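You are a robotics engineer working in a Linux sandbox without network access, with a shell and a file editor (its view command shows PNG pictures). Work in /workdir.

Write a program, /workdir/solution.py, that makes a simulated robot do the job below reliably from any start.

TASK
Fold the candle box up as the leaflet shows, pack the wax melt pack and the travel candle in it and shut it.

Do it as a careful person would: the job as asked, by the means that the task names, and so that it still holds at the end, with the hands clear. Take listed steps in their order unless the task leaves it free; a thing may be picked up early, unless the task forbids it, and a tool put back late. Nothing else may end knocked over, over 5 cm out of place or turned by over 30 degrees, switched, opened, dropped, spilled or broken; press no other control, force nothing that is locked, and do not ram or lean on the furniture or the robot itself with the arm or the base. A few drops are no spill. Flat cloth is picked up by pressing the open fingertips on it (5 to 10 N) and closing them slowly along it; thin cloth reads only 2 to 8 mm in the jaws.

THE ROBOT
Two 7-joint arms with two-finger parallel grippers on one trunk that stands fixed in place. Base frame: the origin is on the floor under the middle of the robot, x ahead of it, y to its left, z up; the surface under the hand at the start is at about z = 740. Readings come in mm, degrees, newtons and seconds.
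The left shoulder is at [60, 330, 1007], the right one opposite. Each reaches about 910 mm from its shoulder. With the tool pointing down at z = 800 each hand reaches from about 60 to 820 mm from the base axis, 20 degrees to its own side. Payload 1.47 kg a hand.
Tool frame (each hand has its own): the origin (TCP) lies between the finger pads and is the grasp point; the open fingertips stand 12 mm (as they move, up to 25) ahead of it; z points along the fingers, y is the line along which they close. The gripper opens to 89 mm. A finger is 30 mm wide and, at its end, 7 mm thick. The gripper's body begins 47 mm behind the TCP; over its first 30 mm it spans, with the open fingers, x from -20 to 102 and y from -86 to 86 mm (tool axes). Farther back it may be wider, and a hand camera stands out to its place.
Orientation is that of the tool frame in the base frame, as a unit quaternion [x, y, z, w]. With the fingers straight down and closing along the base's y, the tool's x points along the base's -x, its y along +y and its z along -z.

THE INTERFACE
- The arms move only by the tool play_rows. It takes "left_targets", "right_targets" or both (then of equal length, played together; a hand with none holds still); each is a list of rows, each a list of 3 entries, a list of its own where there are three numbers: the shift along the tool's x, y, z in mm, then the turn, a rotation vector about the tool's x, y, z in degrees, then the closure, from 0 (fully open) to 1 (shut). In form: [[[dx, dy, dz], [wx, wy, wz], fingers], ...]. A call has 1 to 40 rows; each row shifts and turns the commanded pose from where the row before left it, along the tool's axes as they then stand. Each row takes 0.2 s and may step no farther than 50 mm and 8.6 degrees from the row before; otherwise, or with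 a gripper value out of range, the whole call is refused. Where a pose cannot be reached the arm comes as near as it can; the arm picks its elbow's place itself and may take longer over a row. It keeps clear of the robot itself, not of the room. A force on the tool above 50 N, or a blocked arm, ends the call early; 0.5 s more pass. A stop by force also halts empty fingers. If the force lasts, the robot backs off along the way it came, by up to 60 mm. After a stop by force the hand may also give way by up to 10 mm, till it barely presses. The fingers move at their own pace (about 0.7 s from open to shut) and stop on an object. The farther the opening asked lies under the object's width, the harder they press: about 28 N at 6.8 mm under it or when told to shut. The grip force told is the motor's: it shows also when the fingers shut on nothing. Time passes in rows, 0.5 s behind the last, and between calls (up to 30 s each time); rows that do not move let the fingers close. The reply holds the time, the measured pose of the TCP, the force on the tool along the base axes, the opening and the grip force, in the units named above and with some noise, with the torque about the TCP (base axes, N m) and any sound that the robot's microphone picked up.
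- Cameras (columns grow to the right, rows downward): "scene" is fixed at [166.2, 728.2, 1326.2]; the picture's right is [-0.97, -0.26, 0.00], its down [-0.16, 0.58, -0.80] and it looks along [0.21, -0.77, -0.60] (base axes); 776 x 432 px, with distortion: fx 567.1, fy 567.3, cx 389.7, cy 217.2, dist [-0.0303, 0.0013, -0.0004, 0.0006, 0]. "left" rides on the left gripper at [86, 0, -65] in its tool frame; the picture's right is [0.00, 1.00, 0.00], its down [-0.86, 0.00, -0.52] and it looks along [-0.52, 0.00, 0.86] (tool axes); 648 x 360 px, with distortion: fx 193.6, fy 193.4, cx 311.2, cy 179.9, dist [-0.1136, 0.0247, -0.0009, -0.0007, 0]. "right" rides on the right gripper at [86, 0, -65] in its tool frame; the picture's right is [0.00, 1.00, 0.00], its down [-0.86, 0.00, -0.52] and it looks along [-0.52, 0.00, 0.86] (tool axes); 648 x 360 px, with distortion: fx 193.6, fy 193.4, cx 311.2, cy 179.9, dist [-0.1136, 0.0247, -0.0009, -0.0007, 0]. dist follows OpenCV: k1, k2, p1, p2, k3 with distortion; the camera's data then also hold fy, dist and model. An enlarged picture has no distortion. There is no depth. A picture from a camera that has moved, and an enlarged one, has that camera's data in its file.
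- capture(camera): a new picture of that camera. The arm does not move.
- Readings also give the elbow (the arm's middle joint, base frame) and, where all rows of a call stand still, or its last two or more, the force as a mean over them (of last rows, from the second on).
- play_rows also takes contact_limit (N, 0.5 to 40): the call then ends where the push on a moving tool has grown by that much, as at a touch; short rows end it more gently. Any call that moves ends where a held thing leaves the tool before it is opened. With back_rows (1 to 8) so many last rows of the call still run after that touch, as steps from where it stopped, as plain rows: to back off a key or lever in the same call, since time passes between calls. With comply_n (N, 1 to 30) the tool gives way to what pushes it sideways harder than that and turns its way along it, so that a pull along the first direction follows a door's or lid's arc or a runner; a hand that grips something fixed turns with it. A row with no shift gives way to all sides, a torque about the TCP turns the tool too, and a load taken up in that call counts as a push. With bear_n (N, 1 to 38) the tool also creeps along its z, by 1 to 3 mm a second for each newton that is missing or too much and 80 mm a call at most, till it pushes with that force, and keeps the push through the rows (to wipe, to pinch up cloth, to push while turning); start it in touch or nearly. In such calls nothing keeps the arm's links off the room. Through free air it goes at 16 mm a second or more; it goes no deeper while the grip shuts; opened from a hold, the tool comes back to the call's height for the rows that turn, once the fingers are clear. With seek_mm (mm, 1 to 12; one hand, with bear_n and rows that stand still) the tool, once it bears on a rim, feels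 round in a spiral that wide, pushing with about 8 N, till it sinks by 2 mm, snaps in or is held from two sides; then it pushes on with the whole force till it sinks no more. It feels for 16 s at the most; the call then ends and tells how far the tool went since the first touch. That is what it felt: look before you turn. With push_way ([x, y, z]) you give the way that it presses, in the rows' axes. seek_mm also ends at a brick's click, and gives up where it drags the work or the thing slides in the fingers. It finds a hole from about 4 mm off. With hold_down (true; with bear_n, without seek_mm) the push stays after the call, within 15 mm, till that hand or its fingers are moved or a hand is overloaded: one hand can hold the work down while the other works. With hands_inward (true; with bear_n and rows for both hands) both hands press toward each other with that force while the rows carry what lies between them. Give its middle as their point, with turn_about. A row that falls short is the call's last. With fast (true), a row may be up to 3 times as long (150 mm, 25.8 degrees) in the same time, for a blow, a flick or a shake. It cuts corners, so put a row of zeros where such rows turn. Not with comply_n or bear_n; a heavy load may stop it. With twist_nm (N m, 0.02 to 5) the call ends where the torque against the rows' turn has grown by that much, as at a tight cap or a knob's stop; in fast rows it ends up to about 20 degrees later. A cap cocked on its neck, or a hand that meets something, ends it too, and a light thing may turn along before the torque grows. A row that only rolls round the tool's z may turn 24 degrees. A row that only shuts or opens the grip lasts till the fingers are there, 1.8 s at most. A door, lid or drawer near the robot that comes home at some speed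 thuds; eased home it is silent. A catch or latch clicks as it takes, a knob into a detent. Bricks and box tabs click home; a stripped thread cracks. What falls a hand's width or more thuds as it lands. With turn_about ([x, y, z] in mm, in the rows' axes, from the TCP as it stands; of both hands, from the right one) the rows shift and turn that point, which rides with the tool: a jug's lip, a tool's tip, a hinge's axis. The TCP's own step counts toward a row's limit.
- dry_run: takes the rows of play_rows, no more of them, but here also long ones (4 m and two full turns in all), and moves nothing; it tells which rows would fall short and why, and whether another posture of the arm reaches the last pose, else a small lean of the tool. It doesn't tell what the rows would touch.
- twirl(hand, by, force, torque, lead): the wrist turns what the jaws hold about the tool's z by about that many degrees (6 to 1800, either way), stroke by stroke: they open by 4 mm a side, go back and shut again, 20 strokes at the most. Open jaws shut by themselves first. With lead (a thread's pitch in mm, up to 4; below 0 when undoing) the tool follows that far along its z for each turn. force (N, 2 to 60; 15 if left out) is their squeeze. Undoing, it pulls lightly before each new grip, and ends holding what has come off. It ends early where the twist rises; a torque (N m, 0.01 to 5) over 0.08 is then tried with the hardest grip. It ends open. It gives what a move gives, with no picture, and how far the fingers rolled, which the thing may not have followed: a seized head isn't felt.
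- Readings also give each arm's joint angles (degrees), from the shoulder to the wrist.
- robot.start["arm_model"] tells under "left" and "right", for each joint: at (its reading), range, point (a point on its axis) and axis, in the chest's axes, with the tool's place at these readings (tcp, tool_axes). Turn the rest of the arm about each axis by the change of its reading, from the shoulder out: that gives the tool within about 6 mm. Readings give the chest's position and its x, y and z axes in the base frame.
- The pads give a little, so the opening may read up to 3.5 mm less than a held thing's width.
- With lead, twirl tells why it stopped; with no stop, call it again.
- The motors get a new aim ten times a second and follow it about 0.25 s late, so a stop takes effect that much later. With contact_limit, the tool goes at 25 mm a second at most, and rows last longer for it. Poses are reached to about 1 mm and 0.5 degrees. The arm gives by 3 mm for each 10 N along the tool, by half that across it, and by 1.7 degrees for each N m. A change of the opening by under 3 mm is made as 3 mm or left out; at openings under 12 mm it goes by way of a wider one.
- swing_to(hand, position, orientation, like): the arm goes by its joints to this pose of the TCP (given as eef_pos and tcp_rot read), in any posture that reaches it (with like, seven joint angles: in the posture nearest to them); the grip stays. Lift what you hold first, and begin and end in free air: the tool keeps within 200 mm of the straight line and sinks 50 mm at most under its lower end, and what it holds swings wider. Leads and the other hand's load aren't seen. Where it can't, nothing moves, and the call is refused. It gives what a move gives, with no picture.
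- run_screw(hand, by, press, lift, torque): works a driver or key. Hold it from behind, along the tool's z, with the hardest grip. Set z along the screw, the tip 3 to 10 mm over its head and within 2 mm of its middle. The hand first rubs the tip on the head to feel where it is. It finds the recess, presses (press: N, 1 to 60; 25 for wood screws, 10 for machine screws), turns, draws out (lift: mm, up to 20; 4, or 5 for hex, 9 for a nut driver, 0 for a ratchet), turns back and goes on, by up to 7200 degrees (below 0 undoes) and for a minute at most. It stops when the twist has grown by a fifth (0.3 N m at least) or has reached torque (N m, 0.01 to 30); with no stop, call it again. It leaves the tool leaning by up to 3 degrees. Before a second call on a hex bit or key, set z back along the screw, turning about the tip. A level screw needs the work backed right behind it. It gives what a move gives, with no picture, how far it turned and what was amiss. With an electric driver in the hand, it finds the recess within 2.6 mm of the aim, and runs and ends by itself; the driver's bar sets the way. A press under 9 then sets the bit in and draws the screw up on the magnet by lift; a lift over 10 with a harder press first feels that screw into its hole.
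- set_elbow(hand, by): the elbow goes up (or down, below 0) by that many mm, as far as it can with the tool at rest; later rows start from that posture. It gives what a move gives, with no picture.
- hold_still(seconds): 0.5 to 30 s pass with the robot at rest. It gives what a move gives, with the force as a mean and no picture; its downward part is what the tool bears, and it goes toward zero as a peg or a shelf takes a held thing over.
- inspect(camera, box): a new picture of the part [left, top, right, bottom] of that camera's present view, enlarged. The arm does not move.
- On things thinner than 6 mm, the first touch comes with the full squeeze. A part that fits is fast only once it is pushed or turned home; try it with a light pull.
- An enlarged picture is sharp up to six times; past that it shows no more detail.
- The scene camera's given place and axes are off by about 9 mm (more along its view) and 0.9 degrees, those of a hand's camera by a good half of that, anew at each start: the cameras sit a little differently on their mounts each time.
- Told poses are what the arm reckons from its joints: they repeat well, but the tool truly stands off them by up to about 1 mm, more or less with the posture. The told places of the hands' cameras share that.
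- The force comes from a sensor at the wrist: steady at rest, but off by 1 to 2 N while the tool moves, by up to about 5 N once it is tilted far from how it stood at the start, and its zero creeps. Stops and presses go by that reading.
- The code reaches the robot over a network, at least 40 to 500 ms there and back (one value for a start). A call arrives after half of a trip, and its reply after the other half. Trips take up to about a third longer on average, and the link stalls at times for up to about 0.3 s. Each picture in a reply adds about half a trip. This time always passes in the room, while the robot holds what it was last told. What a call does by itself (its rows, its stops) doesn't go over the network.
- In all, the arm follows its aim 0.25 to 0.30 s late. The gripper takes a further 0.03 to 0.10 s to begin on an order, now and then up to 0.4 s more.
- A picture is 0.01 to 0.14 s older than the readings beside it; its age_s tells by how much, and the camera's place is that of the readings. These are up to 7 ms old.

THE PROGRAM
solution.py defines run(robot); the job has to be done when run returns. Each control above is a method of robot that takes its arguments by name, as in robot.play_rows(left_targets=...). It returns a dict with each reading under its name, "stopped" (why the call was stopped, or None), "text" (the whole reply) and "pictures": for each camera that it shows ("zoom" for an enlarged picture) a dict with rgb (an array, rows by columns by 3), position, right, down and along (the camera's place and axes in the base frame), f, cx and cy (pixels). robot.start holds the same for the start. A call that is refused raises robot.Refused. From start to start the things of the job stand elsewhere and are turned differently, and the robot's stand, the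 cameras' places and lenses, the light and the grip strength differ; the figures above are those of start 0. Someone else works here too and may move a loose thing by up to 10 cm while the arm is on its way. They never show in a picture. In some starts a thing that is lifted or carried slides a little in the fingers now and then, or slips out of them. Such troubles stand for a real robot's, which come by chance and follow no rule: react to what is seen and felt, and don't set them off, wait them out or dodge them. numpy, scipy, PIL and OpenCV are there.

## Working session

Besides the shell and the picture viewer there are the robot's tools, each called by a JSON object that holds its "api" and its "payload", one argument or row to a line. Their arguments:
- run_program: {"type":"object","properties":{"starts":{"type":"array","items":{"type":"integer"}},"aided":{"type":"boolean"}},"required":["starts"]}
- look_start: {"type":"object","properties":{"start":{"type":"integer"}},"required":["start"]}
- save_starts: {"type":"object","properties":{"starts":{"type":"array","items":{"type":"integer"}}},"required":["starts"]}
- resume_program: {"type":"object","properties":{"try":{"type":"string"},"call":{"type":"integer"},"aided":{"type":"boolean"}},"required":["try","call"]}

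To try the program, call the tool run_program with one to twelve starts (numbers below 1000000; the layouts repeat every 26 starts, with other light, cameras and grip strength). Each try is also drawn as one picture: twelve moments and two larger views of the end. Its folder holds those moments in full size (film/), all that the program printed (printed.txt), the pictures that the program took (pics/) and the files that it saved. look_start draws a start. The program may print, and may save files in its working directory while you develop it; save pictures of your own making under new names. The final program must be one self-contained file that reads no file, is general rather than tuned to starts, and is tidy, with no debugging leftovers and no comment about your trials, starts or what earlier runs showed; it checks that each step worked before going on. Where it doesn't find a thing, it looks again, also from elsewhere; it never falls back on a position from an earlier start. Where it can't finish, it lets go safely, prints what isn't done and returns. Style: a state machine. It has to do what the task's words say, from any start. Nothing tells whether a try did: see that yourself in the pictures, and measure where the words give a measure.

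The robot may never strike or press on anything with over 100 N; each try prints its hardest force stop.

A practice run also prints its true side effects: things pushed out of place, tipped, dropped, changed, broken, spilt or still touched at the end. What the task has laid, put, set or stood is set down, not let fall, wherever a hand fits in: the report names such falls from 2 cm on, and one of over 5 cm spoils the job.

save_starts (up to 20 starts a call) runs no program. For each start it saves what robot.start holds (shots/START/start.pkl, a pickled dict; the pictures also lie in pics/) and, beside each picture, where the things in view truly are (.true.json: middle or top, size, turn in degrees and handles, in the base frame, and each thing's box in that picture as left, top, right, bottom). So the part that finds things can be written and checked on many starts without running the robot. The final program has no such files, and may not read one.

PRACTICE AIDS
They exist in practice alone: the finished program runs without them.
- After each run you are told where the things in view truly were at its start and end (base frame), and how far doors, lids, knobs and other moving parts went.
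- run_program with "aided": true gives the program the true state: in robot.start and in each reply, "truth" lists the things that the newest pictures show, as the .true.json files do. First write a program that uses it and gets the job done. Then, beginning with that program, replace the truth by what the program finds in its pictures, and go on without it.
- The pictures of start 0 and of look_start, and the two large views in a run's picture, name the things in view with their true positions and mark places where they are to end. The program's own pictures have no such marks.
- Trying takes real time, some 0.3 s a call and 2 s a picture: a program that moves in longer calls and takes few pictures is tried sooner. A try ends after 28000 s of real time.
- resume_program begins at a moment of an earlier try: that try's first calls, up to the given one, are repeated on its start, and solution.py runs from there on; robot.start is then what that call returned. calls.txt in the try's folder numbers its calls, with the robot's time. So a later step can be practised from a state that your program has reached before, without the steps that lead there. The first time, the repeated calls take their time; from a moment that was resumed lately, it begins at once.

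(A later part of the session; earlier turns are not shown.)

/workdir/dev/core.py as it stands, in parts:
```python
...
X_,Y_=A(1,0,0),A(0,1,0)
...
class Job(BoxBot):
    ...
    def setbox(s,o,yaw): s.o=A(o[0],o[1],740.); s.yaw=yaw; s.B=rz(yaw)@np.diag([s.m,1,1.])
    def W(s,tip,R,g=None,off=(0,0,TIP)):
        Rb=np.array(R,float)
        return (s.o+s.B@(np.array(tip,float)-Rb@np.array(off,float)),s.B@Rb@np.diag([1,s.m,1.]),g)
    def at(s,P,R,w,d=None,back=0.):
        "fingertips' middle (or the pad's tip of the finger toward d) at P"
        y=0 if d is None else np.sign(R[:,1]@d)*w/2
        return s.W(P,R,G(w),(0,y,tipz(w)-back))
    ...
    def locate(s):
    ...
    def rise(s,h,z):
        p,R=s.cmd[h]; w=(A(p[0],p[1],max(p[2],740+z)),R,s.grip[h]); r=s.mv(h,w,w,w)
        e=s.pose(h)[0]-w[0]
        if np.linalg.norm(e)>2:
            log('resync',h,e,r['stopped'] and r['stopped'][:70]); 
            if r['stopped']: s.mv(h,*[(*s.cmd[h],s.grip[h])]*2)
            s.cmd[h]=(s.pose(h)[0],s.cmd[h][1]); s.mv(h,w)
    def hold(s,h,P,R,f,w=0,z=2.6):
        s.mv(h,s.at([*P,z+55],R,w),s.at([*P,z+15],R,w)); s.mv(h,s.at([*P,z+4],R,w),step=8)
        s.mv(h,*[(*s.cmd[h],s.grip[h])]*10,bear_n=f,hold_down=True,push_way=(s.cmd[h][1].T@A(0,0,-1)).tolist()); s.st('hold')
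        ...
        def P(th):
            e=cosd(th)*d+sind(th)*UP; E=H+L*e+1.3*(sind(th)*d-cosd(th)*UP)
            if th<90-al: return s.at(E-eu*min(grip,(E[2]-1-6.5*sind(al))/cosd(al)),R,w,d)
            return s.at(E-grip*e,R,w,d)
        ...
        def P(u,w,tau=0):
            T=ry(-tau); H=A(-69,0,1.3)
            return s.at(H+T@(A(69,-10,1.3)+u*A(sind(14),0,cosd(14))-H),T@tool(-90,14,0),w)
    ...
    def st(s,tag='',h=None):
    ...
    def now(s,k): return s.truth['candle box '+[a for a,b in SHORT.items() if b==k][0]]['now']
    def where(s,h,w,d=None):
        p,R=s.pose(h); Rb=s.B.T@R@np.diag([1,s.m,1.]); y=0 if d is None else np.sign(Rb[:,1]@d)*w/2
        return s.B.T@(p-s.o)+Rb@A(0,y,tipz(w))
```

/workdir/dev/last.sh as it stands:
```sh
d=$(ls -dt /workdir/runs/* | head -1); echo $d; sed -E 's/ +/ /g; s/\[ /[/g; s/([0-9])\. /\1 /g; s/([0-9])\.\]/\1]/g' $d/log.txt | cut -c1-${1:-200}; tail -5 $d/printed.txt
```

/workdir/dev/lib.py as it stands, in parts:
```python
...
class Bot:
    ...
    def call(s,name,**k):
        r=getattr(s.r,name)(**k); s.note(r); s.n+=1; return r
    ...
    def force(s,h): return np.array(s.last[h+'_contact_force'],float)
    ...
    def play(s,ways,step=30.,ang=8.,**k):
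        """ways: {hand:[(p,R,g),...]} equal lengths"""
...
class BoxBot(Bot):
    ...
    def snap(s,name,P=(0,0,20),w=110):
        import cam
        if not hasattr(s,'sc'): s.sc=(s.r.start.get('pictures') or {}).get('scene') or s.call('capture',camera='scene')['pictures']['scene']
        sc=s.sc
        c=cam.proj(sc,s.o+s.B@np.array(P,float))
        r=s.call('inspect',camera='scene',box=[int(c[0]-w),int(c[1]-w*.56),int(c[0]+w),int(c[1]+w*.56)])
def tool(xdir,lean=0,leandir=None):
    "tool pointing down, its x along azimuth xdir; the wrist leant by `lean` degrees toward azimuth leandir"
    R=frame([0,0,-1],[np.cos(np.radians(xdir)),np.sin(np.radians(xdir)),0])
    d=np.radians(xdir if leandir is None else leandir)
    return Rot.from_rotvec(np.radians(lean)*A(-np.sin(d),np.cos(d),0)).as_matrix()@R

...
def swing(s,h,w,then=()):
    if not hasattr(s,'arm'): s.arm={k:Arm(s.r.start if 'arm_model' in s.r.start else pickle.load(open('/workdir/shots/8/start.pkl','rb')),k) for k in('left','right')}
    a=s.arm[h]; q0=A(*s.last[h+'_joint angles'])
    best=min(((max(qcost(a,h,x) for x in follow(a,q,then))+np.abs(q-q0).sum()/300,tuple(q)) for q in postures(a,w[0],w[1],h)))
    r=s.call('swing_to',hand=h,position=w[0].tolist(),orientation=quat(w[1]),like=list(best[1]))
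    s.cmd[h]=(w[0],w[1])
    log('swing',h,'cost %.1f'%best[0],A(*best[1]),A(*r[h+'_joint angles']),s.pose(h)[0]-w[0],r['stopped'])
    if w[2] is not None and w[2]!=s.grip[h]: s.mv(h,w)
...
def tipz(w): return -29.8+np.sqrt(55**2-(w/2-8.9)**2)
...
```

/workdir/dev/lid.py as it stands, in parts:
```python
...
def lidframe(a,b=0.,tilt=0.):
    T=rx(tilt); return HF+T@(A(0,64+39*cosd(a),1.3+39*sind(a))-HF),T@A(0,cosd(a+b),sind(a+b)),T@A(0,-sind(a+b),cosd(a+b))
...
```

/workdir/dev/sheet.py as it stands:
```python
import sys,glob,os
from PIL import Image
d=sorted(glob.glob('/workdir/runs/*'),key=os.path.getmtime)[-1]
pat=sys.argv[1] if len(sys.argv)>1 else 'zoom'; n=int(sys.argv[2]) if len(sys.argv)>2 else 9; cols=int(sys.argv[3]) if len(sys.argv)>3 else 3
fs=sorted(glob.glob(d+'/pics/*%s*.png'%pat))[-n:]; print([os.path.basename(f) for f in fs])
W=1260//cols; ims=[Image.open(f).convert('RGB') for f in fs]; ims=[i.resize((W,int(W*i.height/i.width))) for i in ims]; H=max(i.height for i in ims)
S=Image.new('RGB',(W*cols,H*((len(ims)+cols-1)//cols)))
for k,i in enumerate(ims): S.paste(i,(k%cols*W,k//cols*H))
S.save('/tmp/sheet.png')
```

```bash
cd /workdir; sh dev/last.sh 230; python dev/sheet.py zoom 2 2
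```

```text
/workdir/runs/046_start8
locate [433.2 24.9] 183.1 7
#2 begin WT=89 LFE=90 LS=89 IW=90 FW=89 LBE=82 RS=89 RBE=83 
swing left cost 0.3 [47.7 -1.2 -12.6 133.6 -0.4 47.6 38.5] [43.6 -1.4 -8.5 133.8 -0.3 47.6 38.4] [-0.5 0.6 -0.1] None
#7 grabbed 9.4 IW=92 
#8 tilted box[-1 -20 46 0 45] 
swing right cost 2.2 [10.7 16.9 -12.7 101.4 48.5 85 -24.3] [10.1 16.8 -11.9 101.2 48.2 84.8 -24 ] [-0.4 0.6 0.4] None
#11 pinch 2.8 F[-0.1 -0.2 1.3] K[-0.7 1.5 -0.3] LW=-2 LID=20 BW=-22 box[-1 -21 48 2 46] 
#12 both 25 20 M=-338 F[0.1 -3.6 2.8] K[-0.4 3.8 -0.4] BW=-1 box[-2 -9 31 2 27] 
#13 both 5 55 M=-359 F[0 -4.6 3.2] K[-0.9 6.2 0 ] LID=25 BW=31 box[-3 -3 9 2 6] 
#14 both 5 92 M=-160 F[-0.8 -3.3 0.7] K[0.8 4.4 0.9] LID=19 RBE=88 LBE=88 BW=76 box[-1 -3 5 2 4] 
#15 held F[-1 -3.5 0.5] K[1 3.9 0.8] box[-1 -3 5 2 4] 
#16 both 20 53 M=-279 F[-0.3 -2.7 0.4] K[-0.1 2.9 0.9] LW=-1 LID=7 RBE=85 LBE=85 BW=49 box[-2 -4 21 1 19] 
#17 roll 20 M=-171 F[0.3 -2.9 0.8] K[-0.2 3.4 1.5] LW=18 box[-2 -4 21 1 19] 
#18 roll 60 M=-167 F[-0 -2.7 0.8] K[-0.8 3.6 1.7] LW=59 LID=0 BW=54 box[-2 -4 22 1 19] 
#19 roll 106 M=-114 F[1 -2.3 0.5] K[-1.9 2.8 1.1] LW=105 LID=-2 BW=56 box[-1 -4 22 1 19] 
#20 held M=-103 F[1.2 -2 0.9] K[-1.8 2.8 1.3] box[0 -4 22 1 19] 
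#21 wing LW=59 BW=39 LID=10 box[-1 -3 22 0 19] 
#24 pinch 3.1 F[-0.2 -1.9 1 ] K[-0.3 2.6 0.7] LID=5 BW=43 box[-1 -4 22 0 19] 
#25 roll 20 M=147 F[-1 -0.8 0.5] K[0.4 2.2 1.1] RW=20 LID=3 BW=45 box[-1 -4 22 0 19] 
#26 roll 60 M=125 F[-0.4 -1.2 1.3] K[0.4 1.8 0.2] RW=60 box[0 -3 22 0 19] 
#27 roll 106 M=76 F[-0.5 -1.1 0.5] K[0.1 1.6 0 ] RW=106 box[-1 -4 22 0 19] 
#28 held M=71 F[-0.3 -1.1 0.4] K[-0 1.6 0 ] box[0 -3 22 0 19] 
#29 wing F[0.3 -0.1 1 ] RW=59 BW=40 LID=9 box[-1 -3 22 0 20] 
#34 pinch 2.8 FL=-3 RFE=90 box[-1 -3 22 0 20] 
#36 F off FL=14 LID=21 BW=33 LBE=83 RBE=83 WT=86 box[0 3 2 0 2] 
#37 flap peak FL=94 LID=24 box[1 14 35 0 33] 
#39 flap FL=52 LID=16 box[2 2 1 0 0] 
['224_zoom.png', '234_zoom.png']
```

View runs/046_start8/film.png

```text
The path runs/046_start8/film.png is not an absolute path, it should start with `/`. Maybe you meant /runs/046_start8/film.png?
```

View /tmp/sheet.png

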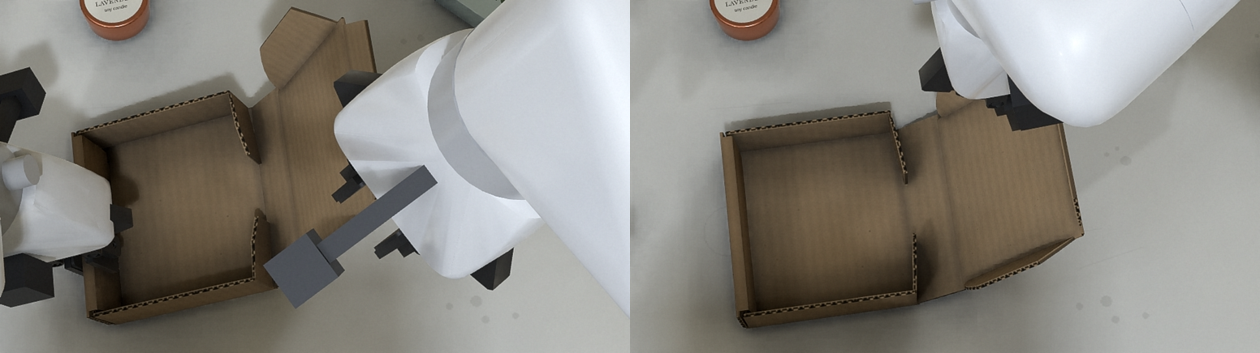

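```bash
cd /workdir
tail -2 runs/046_start8/calls.txt
cat > dev/shut.py <<'E'
from lid import *
def pack(s):
    F,K=s.F,s.K
    for h,name,w,goal,cam in((K,'wax melt pack',50,(-24,5),-90),(F,'travel candle',54,(33,5),180)):
        s.locate(); t=s.truth[name]; c=s.B.T@(A(*t['centre'])-s.o)
        a=180 if w==54 else (t['yaw']-s.yaw+90+180)%180-180
        R=tool(a); P=lambda z,o,c=c,R=R: s.W(A(c[0],c[1],z),R,G(o),(0,0,tipz(w)))
        s.swing(h,P(130,80),[P(8,80)]); s.mv(h,P(45,80)); s.mv(h,P(8,80),step=15); s.mv(h,*[P(8,w-3)]*4); s.st('grip %.1f %.1f'%(s.last[h+'_grip_width'],s.last[h+'_gripper_force']))
        f0=s.force(h); s.mv(h,P(90,w-3),P(90,w-3),P(90,w-3),P(90,w-3)); log('weight',s.force(h)-f0)
        Q=lambda z,o: P(z,o,A(*goal),tool(cam))
        s.mv(h,Q(90,w-3)); s.mv(h,Q(22,w-3),step=15); s.mv(h,Q(8,w-3),contact_limit=3,step=3); s.st('down %s'%s.where(h,w))
        p,R=s.cmd[h]; s.mv(h,*[(p,R,G(w+6))]*3); s.mv(h,Q(90,w+6),step=20)
        s.mv(h,s.at(A(0,(150 if h==K else -170),220),tool(cam),60)); s.st('packed')
        log(name,s.B.T@(A(*s.truth[name]['centre'])-s.o))
def lidpt(a,b,sx,x,d=0.):
    B,e,n=lidframe(a,b); return B+sx*e+d*n+x*X_
def Kv(s,a,b,off,lam,gap=0.,w=60):
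    R=rx(-lam)@tool(-90,20,180); P=lidpt(a,b,86,-6-off,-1.3-gap)
    return s.W(P,R,G(w),(15,np.sign(R[:,1]@X_)*w/2,tipz(w)))
def Fp(s,phi,x,d=20,sx=76):
    R=tool(0,20,0); return s.W(lidpt(90,90-phi,sx,x,d),rx(12)@R,1,(-15,0,TIP))
def wings_in(s):
    F,K=s.F,s.K; s.locate(); a,b=s.now('BW'),s.now('LID')
    RF=rx(12)@tool(0,20,0)
    s.swing(F,s.at(A(66,-58,130),RF,0),[s.at(A(66,-58,40),RF,0)]); s.hold(F,(66,-58),RF,10,z=42)
    w=Kv(s,a,b,19,52,25); s.swing(K,(w[0]+A(0,0,110),w[1],w[2]),[w,Kv(s,90,0,19,44),Kv(s,90,60,0,35)]); s.mv(K,w)
    s.mv(K,Kv(s,a,b,19,52),step=8); s.st('behind')
    s.mv(K,*[Kv(s,x,b,19,l) for x,l in zip(np.linspace(a,92,14),np.linspace(52,44,14))]); s.st('A up')
    s.mv(K,*[Kv(s,92,x,19,44) for x in np.linspace(b,36,7)]); s.st('B 36')
    s.mv(K,*[Kv(s,92,36,19,44,-1)]*2); s.rise(F,70); s.st('F off')
    s.mv(F,Fp(s,52,105)); s.mv(F,Fp(s,52,83),step=10); s.st('F beside')
    for o in (12,6,0,-4):
        s.play({K:[Kv(s,92,36,o,44,-1)]*2,F:[Fp(s,52,62.5+o)]*2},step=4); s.st('in %d'%o)
    for phi in (46,41,36,31,26):
        s.play({K:[Kv(s,91,89-phi,-4,min(44,phi+2),-1)]*2,F:[Fp(s,phi,58.5)]*2},step=4); s.st('phi %d'%phi)
    s.play({K:[Kv(s,91,63,12,28,-1)]*2,F:[Fp(s,26,80)]*2},step=4); s.st('wings free'); s.mv(F,Fp(s,26,100),Fp(s,26,100,-60))
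    s.snap('a',(0,0,60),100)
E
cat > solution.py <<'E'
import sys; sys.path.insert(0,'/workdir/dev')
from shut import *
def run(robot):
    s=Job(robot); s.setbox((431,23),183); F,K=s.F,s.K
    s.rise(K,260); s.st('begin')
    pack(s); wings_in(s)
E
```

```text
188 477.0 s play_rows
189 477.4 s inspect
```

```bash
cd /workdir; python - <<'E'
t=open('dev/shut.py').read()
t=t.replace("RF=rx(12)@tool(0,20,0)","RF=rx(30)@tool(0,12,0)").replace("A(66,-58,130)","A(52,-58,130)").replace("A(66,-58,40)","A(52,-58,40)").replace("s.hold(F,(66,-58),RF,10,z=42)","s.hold(F,(52,-57),RF,10,z=46)")
t=t.replace("s.rise(F,70); s.st('F off')\n    s.mv(F,Fp(s,52,105))","s.mv(F,s.at(A(75,-75,65),RF,0),s.at(A(125,-75,80),RF,0)); s.rise(F,90); s.st('F off')\n    s.mv(F,Fp(s,52,105))")
open('dev/shut.py','w').write(t)
E
```

```text
(no output)
```

{"api": "resume_program", "payload": {
  "try": "046_start8",
  "call": 189,
  "aided": true
}}

```text
start 8: the program ran to its end; ended at 587 s after 56 calls; force stops 1, the hardest at 50 N; side effects: class tee was pushed out of place; candle box right dust is still touched; picture: runs/047_start8/film.png
truly, at the start (base frame, mm): candle box middle [436.0, -4.0, 741.0], turned 170.0 degrees; wax melt pack middle [610.0, -216.0, 752.0], turned 137.0 degrees; candle box inside top [436.0, -6.0, 743.0], turned 170.0 degrees; travel candle middle [617.0, 73.0, 754.0], turned -82.0 degrees; candle box lid middle [407.0, -164.0, 741.0], turned to -0.0 degrees (shut 90.0, open 0.0); candle box lid flap middle [393.0, -237.0, 741.0], turned to 0.0 degrees (shut 90.0, open 0.0); candle box left lid wing middle [484.0, -181.0, 741.0], turned to 0.0 degrees (shut 90.0, open 0.0); candle box right lid wing middle [329.0, -152.0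, 741.0], turned to 0.0 degrees (shut 90.0, open 0.0); candle box back wall middle [421.0, -87.0, 741.0], turned to -0.0 degrees (shut 90.0, open 0.0); candle box left back ear middle [508.0, -102.0, 741.0], turned to 0.0 degrees (shut 90.0, open 0.0); yellow t-shirt middle [440.0, 286.0, 768.0], its own corners (two of the hem, then the upper outer ends) [[377.0, 304.0, 742.0], [406.0, 217.0, 742.0], [436.0, 190.0, 741.0], [396.0, 368.0, 741.0]], the middle of its top edge [540.0, 265.0, 742.0], 20% lying open; candle box right back ear middle [334.0, -70.0, 741.0], turned to 0.0 degrees (shut 90.0, open 0.0); candle box inner wall middle [459.0, 123.0, 741.0], turned to 0.0 degrees (shut 90.0, open 0.0); candle box wall top middle [455.0, 101.0, 741.0], turned to 0.0 degrees (shut 90.0, open 0.0); candle box right front ear middle [364.0, 95.0, 741.0], turned to -0.0 degrees (shut 90.0, open 0.0); candle box front wall middle [451.0, 78.0, 741.0], turned to -0.0 degrees (shut 90.0, open 0.0)
truly, at the end (base frame, mm): candle box middle [348.0, 255.0, 741.0], turned -180.0 degrees; wax melt pack middle [382.0, 262.0, 768.0], turned 82.0 degrees; candle box inside top [348.0, 253.0, 743.0], turned -180.0 degrees; travel candle middle [340.0, 216.0, 757.0], turned -43.0 degrees; candle box right lid wing middle [276.0, 96.0, 779.0], turned to 52.9 degrees (shut 90.0, open 0.0); candle box lid flap middle [349.0, 34.0, 797.0], turned to 56.2 degrees (shut 90.0, open 0.0); candle box lid middle [349.0, 96.0, 768.0], turned to -2.4 degrees (shut 90.0, open 0.0); candle box left lid wing middle [421.0, 97.0, 780.0], turned to 59.2 degrees (shut 90.0, open 0.0); candle box right back ear middle [301.0, 191.0, 761.0], turned to 81.8 degrees (shut 90.0, open 0.0); candle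 box back wall middle [349.0, 172.0, 747.0], turned to 16.9 degrees (shut 90.0, open 0.0); candle box left back ear middle [396.0, 192.0, 761.0], turned to 83.1 degrees (shut 90.0, open 0.0); candle box right side middle [279.0, 255.0, 761.0], turned to 88.6 degrees (shut 90.0, open 0.0); candle box left side middle [418.0, 255.0, 761.0], turned to 89.0 degrees (shut 90.0, open 0.0); candle box inner wall middle [348.0, 312.0, 762.0], turned to 92.8 degrees (shut 90.0, open 0.0); candle box wall top middle [348.0, 316.0, 781.0], turned to 86.1 degrees (shut 90.0, open 0.0); candle box front wall middle [348.0, 319.0, 761.0], turned to 89.2 degrees (shut 90.0, open 0.0)
truly, parts that move: candle box lid turns from 90 (shut) to 0 (open) degrees: -0 at the start, -2.7 to 8.6 on the way, -2.4 at the end; candle box lid flap turns from 90 (shut) to 0 (open) degrees: 0 at the start, -0.1 to 100.6 on the way, 56.2 at the end; candle box left lid wing turns from 90 (shut) to 0 (open) degrees: 0 at the start, -0.2 to 105.5 on the way, 59.2 at the end; candle box right lid wing turns from 90 (shut) to 0 (open) degrees: 0 at the start, -0.4 to 105.6 on the way, 52.9 at the end; candle box back wall turns from 90 (shut) to 0 (open) degrees: -0 at the start, -2.8 to 89.2 on the way, 16.9 at the end; candle box left back ear turns from 90 (shut) to 0 (open) degrees: 0 at the start, 0 to 89.4 on the way, 83.1 at the end; candle box right back ear turns from 90 (shut) to 0 (open) degrees: 0 at the start, 0 to 89.4 on the way, 81.8 at the end; candle box inner wall turns from 90 (shut) to 0 (open) degrees: 0 at the start, 0 to 92.8 on the way, 92.8 at the end
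```

```bash
cd /workdir; sh dev/last.sh 230; python dev/sheet.py zoom 1 2
```

```text
/workdir/runs/047_start8
#1 begin FL=55 LW=59 RW=59 WT=86 FW=89 RFE=90 IW=93 BW=44 LBE=85 RBE=85 box[-2 -2 1 0 0] 
locate [433 25] 183.0 3
swing right cost 1.2 [11.1 21.4 0.6 101.5 -0.3 57.1 -35.1] [9.7 21.6 2.2 101.3 -0.9 57.2 -34.7] [0.5 -0.3 -0.5] None
#7 grip 49.7 6.7 
weight [0 0.3 -1.1]
#11 down [-24.9 4.7 21.2] K[-0.2 0.4 -1.2] LS=89 RS=89 box[32 -18 0 -14 0] stopped in row 4 (right hand): the force on the tool changed by as much as was asked; the commanded pose now l
#14 packed box[32 -18 0 -14 0] 
wax melt pack [0.1 1 28 ]
locate [399.9 41.2] 169.0 4
swing left cost 2.5 [28.5 31.6 -4.8 86.2 2.8 62.4 12.1] [28.5 32 -4.9 85.6 2.9 62.9 12.1] [0.5 -0.4 -0.4] None
#20 grip 53.9 17.3 F[-0.1 0.4 2.5] 
weight [0.1 0.2 -3 ]
#24 down [33 4.6 11.7] stopped in row 5 (left hand): the force on the tool changed by as much as was asked; the commanded pose now li
#27 packed 
travel candle [33.6 4.7 17 ]
locate [400 41] 169.0 3
swing left cost 1.9 [-24 -35.1 47.1 157.8 72.2 54.7 144.2] [-22.3 -33.8 45.7 157.6 71 53.3 144.9] [0.4 -0.2 -0.2] None
#33 hold F[2.2 -0.2 11.8] 
swing right cost 0.6 [10.7 2.1 -11.4 135.1 55.8 73.7 -121.9] [4.5 2 -5.2 135.2 55.7 73.4 -121.9] [-0.1 -0.2 -0 ] None
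#36 behind F[3.5 -2.2 11.3] K[-0.1 1.2 -0.2] FL=81 LID=-2 BW=21 LBE=83 box[2 -49 0 1 0] 
#37 A up F[-0.3 -0.1 2.4] K[-1 1 0.4] BW=37 LID=2 box[10 -86 0 5 0] stopped in row 14 (left hand): the force on the tool passed its limit at 50 N (the readings are from after the
#38 B 36 F[2.3 -2.2 3.6] K[-5.2 6.4 4.9] RBE=82 FL=100 BW=35 LW=63 LID=9 box[45 -133 9 22 8] 
#41 F off K[-0.7 1.2 0.2] FL=89 LW=59 LID=1 BW=29 box[65 -153 1 20 1] 
#43 F beside K[-0.7 1.2 0.4] FL=87 box[67 -154 1 20 1] 
#44 in 12 K[-0.9 0.9 0.3] FL=86 box[68 -158 1 19 1] 
#45 in 6 K[-0.4 1 0.1] FL=84 box[71 -161 1 18 1] 
#46 in 0 K[-0.9 0.8 0.1] FL=82 box[72 -163 1 17 1] 
#47 in -4 K[-0.3 1 0 ] FL=80 box[74 -167 2 16 1] 
#48 phi 46 K[-0.8 1.5 0.5] FL=86 BW=26 box[76 -173 1 16 1] 
#49 phi 41 K[-0.5 1.1 0.1] BW=24 box[79 -180 2 17 1] 
#50 phi 36 K[-0.5 1.1 0.1] FL=83 BW=22 box[83 -189 2 18 1] 
#51 phi 31 K[-0.8 1.2 0.1] FL=79 LID=-1 BW=19 box[85 -197 2 18 1] 
#52 phi 26 K[-0.7 1.2 0 ] FL=76 BW=17 box[87 -203 2 18 1] 
#53 wings free RW=53 FL=56 box[88 -203 1 16 1] 
['293_zoom.png']
```

```bash
cd /workdir; python - <<'E'
t=open('dev/shut.py').read()
t=t.replace("s.mv(h,P(90,w-3),P(90,w-3),P(90,w-3),P(90,w-3))","s.mv(h,*[P(57,w-3)]*4)")
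t=t.replace("s.mv(h,Q(90,w-3)); s.mv(h,Q(22,w-3),step=15)","s.mv(h,P(57,w-3,A(min(c[0],-185),c[1])),P(57,w-3,A(-180,5),tool(cam)),Q(57,w-3)); s.mv(h,Q(22,w-3),step=15)")
t=t.replace("s.mv(h,s.at(A(0,(150 if h==K else -170),220),tool(cam),60))","s.mv(h,Q(190,w+6),s.at(A(0,(250 if h==K else -170),220),tool(cam),60))")
t=t.replace("s.swing(K,(w[0]+A(0,0,110),w[1],w[2]),[w,Kv(s,90,0,19,44),Kv(s,90,60,0,35)]); s.mv(K,w)","s.swing(K,(w[0]+s.B@A(0,110,90),w[1],w[2]),[w,Kv(s,90,0,19,44),Kv(s,90,60,0,35)]); s.mv(K,(w[0]+s.B@A(0,70,20),w[1],w[2]),w)")
t=t.replace("s.mv(K,Kv(s,a,b,19,52),step=8); s.st('behind')","s.mv(K,Kv(s,a,b,19,52),step=8); s.st('behind')\n    if abs(s.now('BW')-a)>15: return")
open('dev/shut.py','w').write(t)
E
```

```text
(no output)
```

{"api": "resume_program", "payload": {
  "try": "046_start8",
  "call": 189,
  "aided": true
}}

```text
start 8: the program ran to its end; ended at 587 s after 57 calls; force stops 0; side effects: candle box lid is still touched; picture: runs/048_start8/film.png
truly, at the start (base frame, mm): candle box middle [436.0, -4.0, 741.0], turned 170.0 degrees; wax melt pack middle [610.0, -216.0, 752.0], turned 137.0 degrees; candle box inside top [436.0, -6.0, 743.0], turned 170.0 degrees; travel candle middle [617.0, 73.0, 754.0], turned -82.0 degrees; candle box lid middle [407.0, -164.0, 741.0], turned to -0.0 degrees (shut 90.0, open 0.0); candle box lid flap middle [393.0, -237.0, 741.0], turned to 0.0 degrees (shut 90.0, open 0.0); candle box left lid wing middle [484.0, -181.0, 741.0], turned to 0.0 degrees (shut 90.0, open 0.0); candle box right lid wing middle [329.0, -152.0, 741.0], turned to 0.0 degrees (shut 90.0, open 0.0); candle box back wall middle [421.0, -87.0, 741.0], turned to -0.0 degrees (shut 90.0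, open 0.0); candle box left back ear middle [508.0, -102.0, 741.0], turned to 0.0 degrees (shut 90.0, open 0.0); yellow t-shirt middle [440.0, 286.0, 768.0], its own corners (two of the hem, then the upper outer ends) [[377.0, 304.0, 742.0], [406.0, 217.0, 742.0], [436.0, 190.0, 741.0], [396.0, 368.0, 741.0]], the middle of its top edge [540.0, 265.0, 742.0], 20% lying open; candle box right back ear middle [334.0, -70.0, 741.0], turned to 0.0 degrees (shut 90.0, open 0.0); candle box inner wall middle [459.0, 123.0, 741.0], turned to 0.0 degrees (shut 90.0, open 0.0); candle box wall top middle [455.0, 101.0, 741.0], turned to 0.0 degrees (shut 90.0, open 0.0); candle box right front ear middle [364.0, 95.0, 741.0], turned to -0.0 degrees (shut 90.0, open 0.0); candle box front wall middle [451.0, 78.0, 741.0], turned to -0.0 degrees (shut 90.0, open 0.0)
truly, at the end (base frame, mm): candle box middle [378.0, 114.0, 741.0], turned -149.0 degrees; candle box inside top [379.0, 112.0, 743.0], turned -149.0 degrees; travel candle middle [353.0, 92.0, 757.0], turned -55.0 degrees; candle box right lid wing middle [361.0, 0.0, 837.0], turned to 56.2 degrees (shut 90.0, open 0.0); candle box left lid wing middle [485.0, 74.0, 837.0], turned to 59.2 degrees (shut 90.0, open 0.0); candle box lid middle [429.0, 28.0, 831.0], turned to 19.1 degrees (shut 90.0, open 0.0); candle box right back ear middle [369.0, 36.0, 761.0], turned to 86.2 degrees (shut 90.0, open 0.0); candle box right side middle [318.0, 78.0, 761.0], turned to 88.8 degrees (shut 90.0, open 0.0); candle box left back ear middle [450.0, 84.0, 761.0], turned to 86.2 degrees (shut 90.0, open 0.0); candle box back wall middle [416.0, 49.0, 758.0], turned to 56.7 degrees (shut 90.0, open 0.0); candle box lid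 flap middle [431.0, 24.0, 900.0], turned to 55.2 degrees (shut 90.0, open 0.0); candle box wall top middle [347.0, 166.0, 781.0], turned to 86.3 degrees (shut 90.0, open 0.0); candle box left side middle [437.0, 149.0, 761.0], turned to 88.8 degrees (shut 90.0, open 0.0); candle box inner wall middle [349.0, 163.0, 762.0], turned to 92.6 degrees (shut 90.0, open 0.0); candle box front wall middle [345.0, 169.0, 761.0], turned to 89.2 degrees (shut 90.0, open 0.0); candle box left front ear middle [386.0, 189.0, 761.0], turned to 89.5 degrees (shut 90.0, open 0.0)
truly, parts that move: candle box lid turns from 90 (shut) to 0 (open) degrees: -0 at the start, -0 to 37.6 on the way, 19.1 at the end; candle box lid flap turns from 90 (shut) to 0 (open) degrees: 0 at the start, 0 to 55.3 on the way, 55.2 at the end; candle box left lid wing turns from 90 (shut) to 0 (open) degrees: 0 at the start, 0 to 59.2 on the way, 59.2 at the end; candle box right lid wing turns from 90 (shut) to 0 (open) degrees: 0 at the start, 0 to 59.3 on the way, 56.2 at the end; candle box back wall turns from 90 (shut) to 0 (open) degrees: -0 at the start, -0 to 90.7 on the way, 56.7 at the end; candle box left back ear turns from 90 (shut) to 0 (open) degrees: 0 at the start, 0 to 90.1 on the way, 86.2 at the end; candle box right back ear turns from 90 (shut) to 0 (open) degrees: 0 at the start, 0 to 90 on the way, 86.2 at the end; candle box inner wall turns from 90 (shut) to 0 (open) degrees: 0 at the start, 0 to 92.7 on the way, 92.6 at the end
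```

```bash
cd /workdir; sh dev/last.sh 200; python dev/sheet.py zoom 1 2
```

```text
/workdir/runs/048_start8
#1 begin FL=55 RW=59 LW=59 WT=86 FW=89 RFE=90 IW=93 LFE=90 BW=44 RBE=85 box[-2 -2 1 0 0] 
locate [433 25] 183.0 3
swing right cost 1.2 [11.1 21.4 0.6 101.5 -0.3 57.1 -35.1] [9.6 21.5 2.3 101.3 -0.8 57.1 -34.9] [0.4 -0.3 0.5] None
#7 grip 49.7 6.6 LBE=85 
weight [0 0.2 -0.1]
#11 down [-24.1 5.4 8 ] LS=89 RS=89 
#14 packed 
wax melt pack [-164.1 250.9 12 ]
locate [432.9 25 ] 183.4 4
swing left cost 2.5 [27 31.5 -2.8 86.2 1.7 62.3 27.2] [27.3 31.7 -3.1 86 1.7 62.4 27.1] [0 -0.8 -0.2] None
#20 grip 53.9 17.8 
weight [-0.1 0.4 -0.7]
#24 down [32.7 5.1 11 ] stopped in row 5 (left hand): the force on the tool changed by as much as was asked; the commanded pose now li
#27 packed 
travel candle [32.3 5.1 17 ]
locate [432.7 25 ] 183.2 4
swing left cost 3.7 [-27.7 -41.1 59.7 156.5 83 49.7 158.6] [-25.9 -39 58.5 156.5 81.9 47.4 159 ] [0.2 0.1 -0.3] None
#33 hold F[1.9 0.1 10.2] 
swing right cost 1.8 [6.1 30.1 -22.6 99.9 45.8 98.6 -134 ] [3.8 29.7 -19.7 99.8 44.8 97.8 -133.4] [0.7 -0.1 0.3] None
#36 behind F[1.7 -0.1 10.6] 
#37 A up F[1.3 0.2 10.2] K[-0 0.9 -0.5] LID=6 LBE=89 BW=88 
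#38 B 36 F[0.9 0 8.6] K[-0.6 1.3 -0.2] LID=37 BW=91 box[-2 0 1 1 0] 
resync left [-1.1 1.2 -3.2] None
#42 F off LID=33 RBE=90 box[-2 -9 0 4 0] 
#44 F beside box[-2 -10 0 5 0] left hand out of reach, approached as far as the arm can: row 1 (row 1: the arm would meet the robot's body; s
#45 in 12 box[-2 -10 0 5 0] left hand out of reach, approached as far as the arm can: row 1 (row 1: the arm would meet the robot's body; s
#46 in 6 box[-2 -10 0 5 0] left hand out of reach, approached as far as the arm can: row 1 (row 1: the arm would meet the robot's body; s
#47 in 0 LID=31 box[-1 -12 0 5 0] left hand out of reach, approached as far as the arm can: row 1 (row 1: the arm would meet the robot's body; s
#48 in -4 box[0 -14 0 6 0] left hand out of reach, approached as far as the arm can: row 1 (row 1: the arm would meet the robot's body; s
#49 phi 46 LID=29 box[1 -16 0 7 0] left hand out of reach, approached as far as the arm can: row 1 (row 1: the arm would meet the robot's body; s
#50 phi 41 K[-0.8 0.8 -0.4] box[2 -17 0 7 0] left hand out of reach, approached as far as the arm can: row 1 (row 1: the arm would meet the robot's body; s
#51 phi 36 K[-0.4 0.6 -0.8] LID=20 RBE=87 LBE=87 BW=64 box[38 -84 0 22 0] left hand out of reach, approached as far as the arm can: row 14 (row 14: joint 7 at its end (1 is at the shou
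#52 phi 31 K[-0.2 0.9 -0.8] RW=55 box[43 -89 1 25 0] left hand out of reach, approached as far as the arm can: row 4 (row 4: joint 7 at its end (1 is at the should
#53 phi 26 F[-0.3 -0.1 2.7] K[-0.5 0.9 -0.5] RW=57 LID=25 BW=58 box[48 -92 1 29 1] left hand out of reach, approached as far as the arm can: row 3 (row 3: joint 7 at its end (1 is at the should
#54 wings free LID=19 BW=57 box[50 -92 0 28 0] 
['296_zoom.png']
```

```bash
cd /workdir; grep -n -i -E "left the|slip|held" runs/048_start8/*.txt | head; cat > dev/shut.py <<'E'
from lid import *
def pack(s):
    F,K=s.F,s.K
    for h,name,w,goal,cam in((K,'wax melt pack',50,(-24,5),-90),(F,'travel candle',54,(33,5),180)):
      for attempt in range(2):
        s.locate(); t=s.truth[name]; c=s.B.T@(A(*t['centre'])-s.o)
        a=180 if w==54 else (t['yaw']-s.yaw+90+180)%180-180
        R=tool(a); P=lambda z,o,c=c,R=R: s.W(A(c[0],c[1],z),R,G(o),(0,0,tipz(w)))
        s.swing(h,P(130,80),[P(8,80)]); s.mv(h,P(45,80)); s.mv(h,P(8,80),step=15); s.mv(h,*[P(8,w-4)]*4); s.st('grip %.1f %.1f'%(s.last[h+'_grip_width'],s.last[h+'_gripper_force']))
        f0=s.force(h); s.mv(h,*[P(57,w-4)]*4,step=13); s.st('weight %s %.1f'%(s.force(h)-f0,s.last[h+'_grip_width']))
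        if s.last[h+'_grip_width']<w-2.5: continue
        Q=lambda z,o: P(z,o,A(*goal),tool(cam))
        s.mv(h,P(57,w-4,A(min(c[0],-185),c[1])),P(57,w-4,A(-180,5),tool(cam)),Q(57,w-4)); s.st('over'); s.mv(h,Q(22,w-4),step=15); s.mv(h,Q(8,w-4),contact_limit=3,step=3); s.st('down %s'%s.where(h,w))
        p,R=s.cmd[h]; s.mv(h,*[(p,R,G(w+6))]*3); s.mv(h,Q(90,w+6),step=20)
        s.mv(h,Q(190,w+6),s.at(A(0,(250 if h==K else -170),220),tool(cam),60)); s.st('packed')
        log(name,s.B.T@(A(*s.truth[name]['centre'])-s.o)); break
def lidpt(a,b,sx,x,d=0.):
    B,e,n=lidframe(a,b); return B+sx*e+d*n+x*X_
def Kv(s,a,b,off,lam,gap=0.,w=80):
    R=rx(-lam)@tool(90,15,180); P=lidpt(a,b,86,15-off,-1.3-gap)
    return s.W(P,R,G(w),(-15,np.sign(R[:,1]@X_)*w/2,tipz(w)))
def Fp(s,phi,x,d=20,sx=76):
    R=tool(180,25,0); return s.W(lidpt(90,90-phi,sx,x,d),rx(15)@R,1,(15,0,TIP))
def wings_in(s):
    F,K=s.F,s.K; s.locate(); a,b=s.now('BW'),s.now('LID')
    RF=rx(35)@tool(180,0,0)
    s.swing(F,s.at(A(45,-58,130),RF,0),[s.at(A(45,-58,40),RF,0),Fp(s,52,105),Fp(s,26,60)]); s.hold(F,(45,-57),RF,10,z=46)
    w=Kv(s,a,b,19,50,25); s.swing(K,(w[0]+s.B@A(0,110,90),w[1],w[2]),[w,Kv(s,90,0,19,44),Kv(s,90,60,0,35)]); s.mv(K,(w[0]+s.B@A(0,70,20),w[1],w[2]),w)
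    s.mv(K,Kv(s,a,b,19,50),step=8); s.st('behind')
    if abs(s.now('BW')-a)>15: return
    s.mv(K,*[Kv(s,x,b,19,l) for x,l in zip(np.linspace(a,92,14),np.linspace(50,44,14))]); s.st('A up')
    s.mv(K,*[Kv(s,92,x,19,44) for x in np.linspace(b,38,7)]); s.st('B 38')
    s.mv(K,*[Kv(s,92,38,19,44,-1)]*2); s.mv(F,s.at(A(60,-80,65),RF,0),s.at(A(125,-80,80),RF,0)); s.rise(F,90); s.st('F off')
    s.mv(F,Fp(s,52,105)); s.mv(F,Fp(s,52,83),step=10); s.st('F beside')
    if 'reach' in s.last['text']: return
    for o in (12,6,0,-4):
        s.play({K:[Kv(s,92,38,o,44,-1)]*2,F:[Fp(s,52,62.5+o)]*2},step=4); s.st('in %d'%o)
    for phi in (46,41,36,31,26):
        s.play({K:[Kv(s,91,89-phi,-4,min(44,phi+2),-1)]*2,F:[Fp(s,phi,58.5)]*2},step=4); s.st('phi %d'%phi)
    s.play({K:[Kv(s,91,63,12,28,-1)]*2,F:[Fp(s,26,80)]*2},step=4); s.st('wings free'); s.mv(F,Fp(s,26,110),Fp(s,26,110,-70,130))
    s.snap('a',(0,0,60),100); return True
def flap_in(s,x=25):
    F,K=s.F,s.K
    s.mv(K,Kv(s,91,63,50,28,-1),step=8); s.st('K aside')
    s.locate(); a=s.now('BW'); phi=180-a-s.now('LID'); R=tool(180,8,-90)
    def V(phi,w,s2=80,up=0): return s.at(lidpt(90,90-phi,s2,x,-1.3)+up*UP,R,w,Y_)
    s.mv(F,V(phi,75,85,50)); s.mv(F,V(phi,75,85,-2),step=8); s.st('F on lid')
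    p,Rk=s.cmd[K]; s.mv(K,(p+s.B@A(-10,40,50),Rk,1)); s.st('K off')
    RK=tool(90,35,90); T=lambda y,z: s.W(A(x,y,z),RK,1,(-15,0,TIP))
    s.mv(K,T(110,110),T(85,24)); s.mv(K,T(65,24),step=5); s.st('K behind')
    s.mv(F,*[V(phi,w,82,-2) for w in (65,55,45,45,45)]); s.st('jaws')
    way=(s.cmd[F][1].T@s.B@Y_).tolist()
    s.mv(F,*[(*s.cmd[F],s.grip[F])]*10,bear_n=9,push_way=way); s.st('bear %s'%s.where(F,45,Y_))
    for z in (70,63,57,52):
        p,Rf=s.cmd[F]; q=(p+UP*(z-s.where(F,45,Y_)[2]),Rf,s.grip[F])
        s.mv(F,q,q,q,step=3,bear_n=9,push_way=way); s.st('z %d %s'%(z,s.where(F,45,Y_)))
    p,Rf=s.cmd[F]; s.mv(F,(p+s.B@A(0,-14,2),Rf,s.grip[F]),step=5); s.st('back'); s.rise(F,90); s.st('F up')
    R=tool(180); s.mv(F,s.at(A(0,-42,85),R,0)); s.mv(F,s.at(A(0,-42,60),R,0),s.at(A(0,-42,45),R,0),step=5); s.st('pressing')
    s.mv(F,*[(*s.cmd[F],1)]*10,bear_n=12); s.st('pressed %s'%s.where(F,0))
    s.mv(F,*[(*s.cmd[F],1)]*10,bear_n=22); s.st('pressed %s'%s.where(F,0))
    s.rise(F,150); s.st('F clear'); s.mv(K,T(95,40),T(150,150)); s.call('hold_still',seconds=5); s.st('clear'); s.snap('a',(0,0,40),80)
E
cat > solution.py <<'E'
import sys; sys.path.insert(0,'/workdir/dev')
from shut import *
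def run(robot):
    s=Job(robot); s.setbox((431,23),183); F,K=s.F,s.K
    s.rise(K,260); s.st('begin')
    pack(s)
    if wings_in(s): flap_in(s)
E
```

```text
(no output)
```

{"api": "resume_program", "payload": {
  "try": "046_start8",
  "call": 189,
  "aided": true
}}

```text
start 8: the program ran to its end; ended at 644 s after 84 calls; force stops 0; side effects: none; picture: runs/049_start8/film.png
truly, at the start (base frame, mm): candle box middle [436.0, -4.0, 741.0], turned 170.0 degrees; wax melt pack middle [610.0, -216.0, 752.0], turned 137.0 degrees; candle box inside top [436.0, -6.0, 743.0], turned 170.0 degrees; travel candle middle [617.0, 73.0, 754.0], turned -82.0 degrees; candle box lid middle [407.0, -164.0, 741.0], turned to -0.0 degrees (shut 90.0, open 0.0); candle box lid flap middle [393.0, -237.0, 741.0], turned to 0.0 degrees (shut 90.0, open 0.0); candle box left lid wing middle [484.0, -181.0, 741.0], turned to 0.0 degrees (shut 90.0, open 0.0); candle box right lid wing middle [329.0, -152.0, 741.0], turned to 0.0 degrees (shut 90.0, open 0.0); candle box back wall middle [421.0, -87.0, 741.0], turned to -0.0 degrees (shut 90.0, open 0.0); candle box left back ear middle [508.0, -102.0, 741.0], turned to 0.0 degrees (shut 90.0, open 0.0); yellow t-shirt middle [440.0, 286.0, 768.0], its own corners (two of the hem, then the upper outer ends) [[377.0, 304.0, 742.0], [406.0, 217.0, 742.0], [436.0, 190.0, 741.0], [396.0, 368.0, 741.0]], the middle of its top edge [540.0, 265.0, 742.0], 20% lying open; candle box right back ear middle [334.0, -70.0, 741.0], turned to 0.0 degrees (shut 90.0, open 0.0); candle box inner wall middle [459.0, 123.0, 741.0], turned to 0.0 degrees (shut 90.0, open 0.0); candle box wall top middle [455.0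, 101.0, 741.0], turned to 0.0 degrees (shut 90.0, open 0.0); candle box right front ear middle [364.0, 95.0, 741.0], turned to -0.0 degrees (shut 90.0, open 0.0); candle box front wall middle [451.0, 78.0, 741.0], turned to -0.0 degrees (shut 90.0, open 0.0)
truly, at the end (base frame, mm): candle box middle [455.0, 36.0, 741.0], turned -177.0 degrees; candle box inside top [455.0, 34.0, 743.0], turned -177.0 degrees; travel candle middle [422.0, 30.0, 757.0], turned -83.0 degrees; candle box lid flap middle [452.0, 102.0, 792.0], turned to -16.5 degrees (shut 90.0, open 0.0); candle box wall top middle [452.0, 97.0, 781.0], turned to 86.2 degrees (shut 90.0, open 0.0); candle box lid middle [456.0, 29.0, 784.0], turned to 90.4 degrees (shut 90.0, open 0.0); candle box inner wall middle [453.0, 93.0, 762.0], turned to 92.7 degrees (shut 90.0, open 0.0); candle box front wall middle [452.0, 100.0, 761.0], turned to 89.2 degrees (shut 90.0, open 0.0); candle box right front ear middle [408.0, 95.0, 761.0], turned to 89.5 degrees (shut 90.0, open 0.0); candle box right lid wing middle [390.0, 29.0, 770.0], turned to 87.1 degrees (shut 90.0, open 0.0); candle box right side middle [386.0, 33.0, 761.0], turned to 89.9 degrees (shut 90.0, open 0.0); candle box left lid wing middle [521.0, 35.0, 770.0], turned to 87.1 degrees (shut 90.0, open 0.0); candle box left side middle [524.0, 39.0, 761.0], turned to 89.9 degrees (shut 90.0, open 0.0); candle box back wall middle [458.0, -29.0, 761.0], turned to 86.4 degrees (shut 90.0, open 0.0); candle box right back ear middle [411.0, -27.0, 761.0], turned to 89.2 degrees (shut 90.0, open 0.0); candle box left back ear middle [505.0, -23.0, 761.0], turned to 89.2 degrees (shut 90.0, open 0.0)
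truly, parts that move: candle box lid turns from 90 (shut) to 0 (open) degrees: -0 at the start, -0 to 97 on the way, 90.4 at the end; candle box lid flap turns from 90 (shut) to 0 (open) degrees: 0 at the start, -69.2 to 118.7 on the way, -16.5 at the end; candle box left lid wing turns from 90 (shut) to 0 (open) degrees: 0 at the start, 0 to 105.2 on the way, 87.1 at the end; candle box right lid wing turns from 90 (shut) to 0 (open) degrees: 0 at the start, 0 to 105.7 on the way, 87.1 at the end; candle box back wall turns from 90 (shut) to 0 (open) degrees: -0 at the start, -0 to 90.7 on the way, 86.4 at the end; candle box left back ear turns from 90 (shut) to 0 (open) degrees: 0 at the start, 0 to 90.1 on the way, 89.2 at the end; candle box right back ear turns from 90 (shut) to 0 (open) degrees: 0 at the start, 0 to 90 on the way, 89.2 at the end; candle box inner wall turns from 90 (shut) to 0 (open) degrees: 0 at the start, 0 to 92.7 on the way, 92.7 at the end
```

```bash
cd /workdir; sh dev/last.sh 200; python dev/sheet.py zoom 2 2
```

```text
/workdir/runs/049_start8
#1 begin FL=55 RW=59 LW=59 WT=86 FW=89 RFE=90 IW=93 LFE=90 BW=44 RBE=85 box[-2 -2 1 0 0] 
locate [433 25] 183.0 3
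swing right cost 1.2 [11.1 21.4 0.6 101.5 -0.3 57.1 -35.1] [9.6 21.5 2.3 101.3 -0.8 57.1 -34.9] [0.4 -0.3 0.5] None
#7 grip 49.7 8.9 LBE=85 
#8 weight [0.1 0.4 -1.1] 49.7 K[-0.1 0.4 -1.3] 
#9 over K[-0.3 0.4 -1.3] LS=89 RS=89 
#11 down [-24.2 4.5 10.6] stopped in row 5 (right hand): the force on the tool changed by as much as was asked; the commanded pose now l
#14 packed K[0.2 0.9 -0.4] 
wax melt pack [-23.8 4.3 15 ]
locate [432.9 25.3] 183.1 4
swing left cost 2.5 [27 31.5 -2.8 86.2 1.7 62.3 26.9] [27.7 31.8 -3.7 85.8 2 62.6 26.7] [0.1 -0.7 -0.1] None
#20 grip 53.9 17.9 
#21 weight [0.1 0.2 -0.7] 53.9 
#22 over 
#24 down [32.3 5 11.3] stopped in row 5 (left hand): the force on the tool changed by as much as was asked; the commanded pose now li
#27 packed 
travel candle [32.1 4.6 17 ]
locate [432.8 25 ] 183.2 4
swing left cost 3.5 [-37.6 -26.7 58.3 149.2 72.7 57.8 -25.6] [-34.6 -24.7 55.7 149.4 71.4 55.8 -25 ] [-0.3 0.3 -0.1] None
#33 hold F[3.8 -0.2 10.7] 
swing right cost 1.4 [13.4 24.3 -29.5 109.3 48.1 92.3 44.4] [10.2 23.8 -25.8 109.1 47 91.5 45.3] [0 -0.2 -0.1] None
#37 behind F[3.2 -0.5 10 ] 
#38 A up F[3.2 -0.4 10 ] K[-0.1 1 -0.6] LID=6 LBE=89 BW=88 
#39 B 38 F[2.8 -0.1 9.8] K[0.4 1.3 0.5] LID=40 BW=91 
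resync left [-0.2 -0.3 -2.4] None
#43 F off K[-0.3 1 0.1] 
#45 F beside K[-0.1 1 0.2] RBE=90 
#46 in 12 K[-1.9 0.7 -0.2] LW=65 RW=66 box[1 -3 0 0 0] 
#47 in 6 F[2.4 -0.4 0 ] K[-3.1 1 0.8] RW=83 LW=75 box[2 -3 0 0 0] 
#48 in 0 F[5.1 -1.1 1.4] K[-4.9 1 -0.4] RW=98 LW=88 box[2 -3 0 0 0] 
#49 in -4 F[6.4 -1 2.2] K[-6.6 1.2 -0.9] RW=105 LW=105 box[0 -3 0 -1 0] 
#50 phi 46 F[4.6 0.4 1.7] K[-6.1 1.1 -1.1] LID=42 box[0 -3 0 0 0] 
#51 phi 41 F[3.9 -0.1 1.3] K[-4.7 1.2 -0.1] LID=46 box[0 -4 0 0 0] 
#52 phi 36 F[4.3 -0.4 0.9] K[-5.4 0.7 0.5] LID=51 box[0 -4 0 0 0] 
#53 phi 31 F[4.1 -0.7 0.7] K[-4.7 1.1 0.7] LID=56 box[0 -5 0 0 0] 
#54 phi 26 F[3.6 -0.2 -0.1] K[-4 0.5 1.2] LID=61 box[1 -5 0 0 0] 
#55 wings free K[0.8 0.9 2.1] LID=63 LW=86 RW=86 box[-4 -7 0 1 0] stopped in row 7 (right hand): the held thing left the tool; the commanded pose is now the measured one
#59 K aside K[0.3 1 0.4] box[-11 -7 0 2 0] 
locate [443.1 33.1] 184.6 4
#62 F on lid F[-0.4 0.7 1.1] 
#63 K off F[-0.4 0.5 1.3] 
#65 K behind 
#66 jaws F[2.8 -1.5 10.1] K[-0.9 2.9 -0.4] FL=76 BW=81 LID=68 box[-1 -3 0 -1 0] 
#67 bear [23 -2.6 83.7] F[5 -7.7 17.1] K[-1.4 4.4 -0.5] FL=79 RBE=88 box[-1 -3 2 -1 1] 
#68 z 70 [24.9 2.5 63.6] F[0.4 -5.9 4.3] K[-0.7 4 -0.6] FL=119 BW=84 LID=76 
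#69 z 63 [24.5 3.7 63.3] F[1.4 -7 4.6] K[-1 5.5 -0.6] 
#70 z 57 [23.8 4.1 58.5] F[0.4 -7.7 6.8] K[-1.4 6.6 -0.6] LID=78 box[-2 1 1 0 0] 
#71 z 52 [23.5 4.5 53.1] F[1.7 -9 9.7] K[-1.5 7 -0.6] FL=115 LID=81 box[-2 2 1 -1 0] 
#72 back F[-1.2 -2.1 3.3] K[-1.3 2.5 -0.5] FL=109 BW=88 
resync left [-1.5 -3.6 -2.7] stopped in row 3 (left hand): the held thing left the tool; the comman
#75 F up K[-0.6 1.1 -0.6] BW=85 FL=76 LID=78 box[-1 -2 0 -1 0] 
#77 pressing F[1.5 -0.9 6 ] FL=15 BW=88 LID=90 box[-12 -2 0 -2 0] 
#78 pressed [-0.3 -41.4 41.3] F[3 -1.8 9.7] FL=-31 LID=93 box[-12 -2 0 -2 0] 
#79 pressed [-0.6 -41.5 34.2] F[7.4 -3.7 21.6] FL=-69 LID=97 box[-12 -2 0 -2 0] 
resync left [-0.6 0.2 -7.9] None
#81 F clear FL=-64 box[-12 -2 0 -2 0] 
#83 clear FL=-16 LID=90 box[-12 -2 0 -2 0] 
['297_zoom.png', '324_zoom.png']
```

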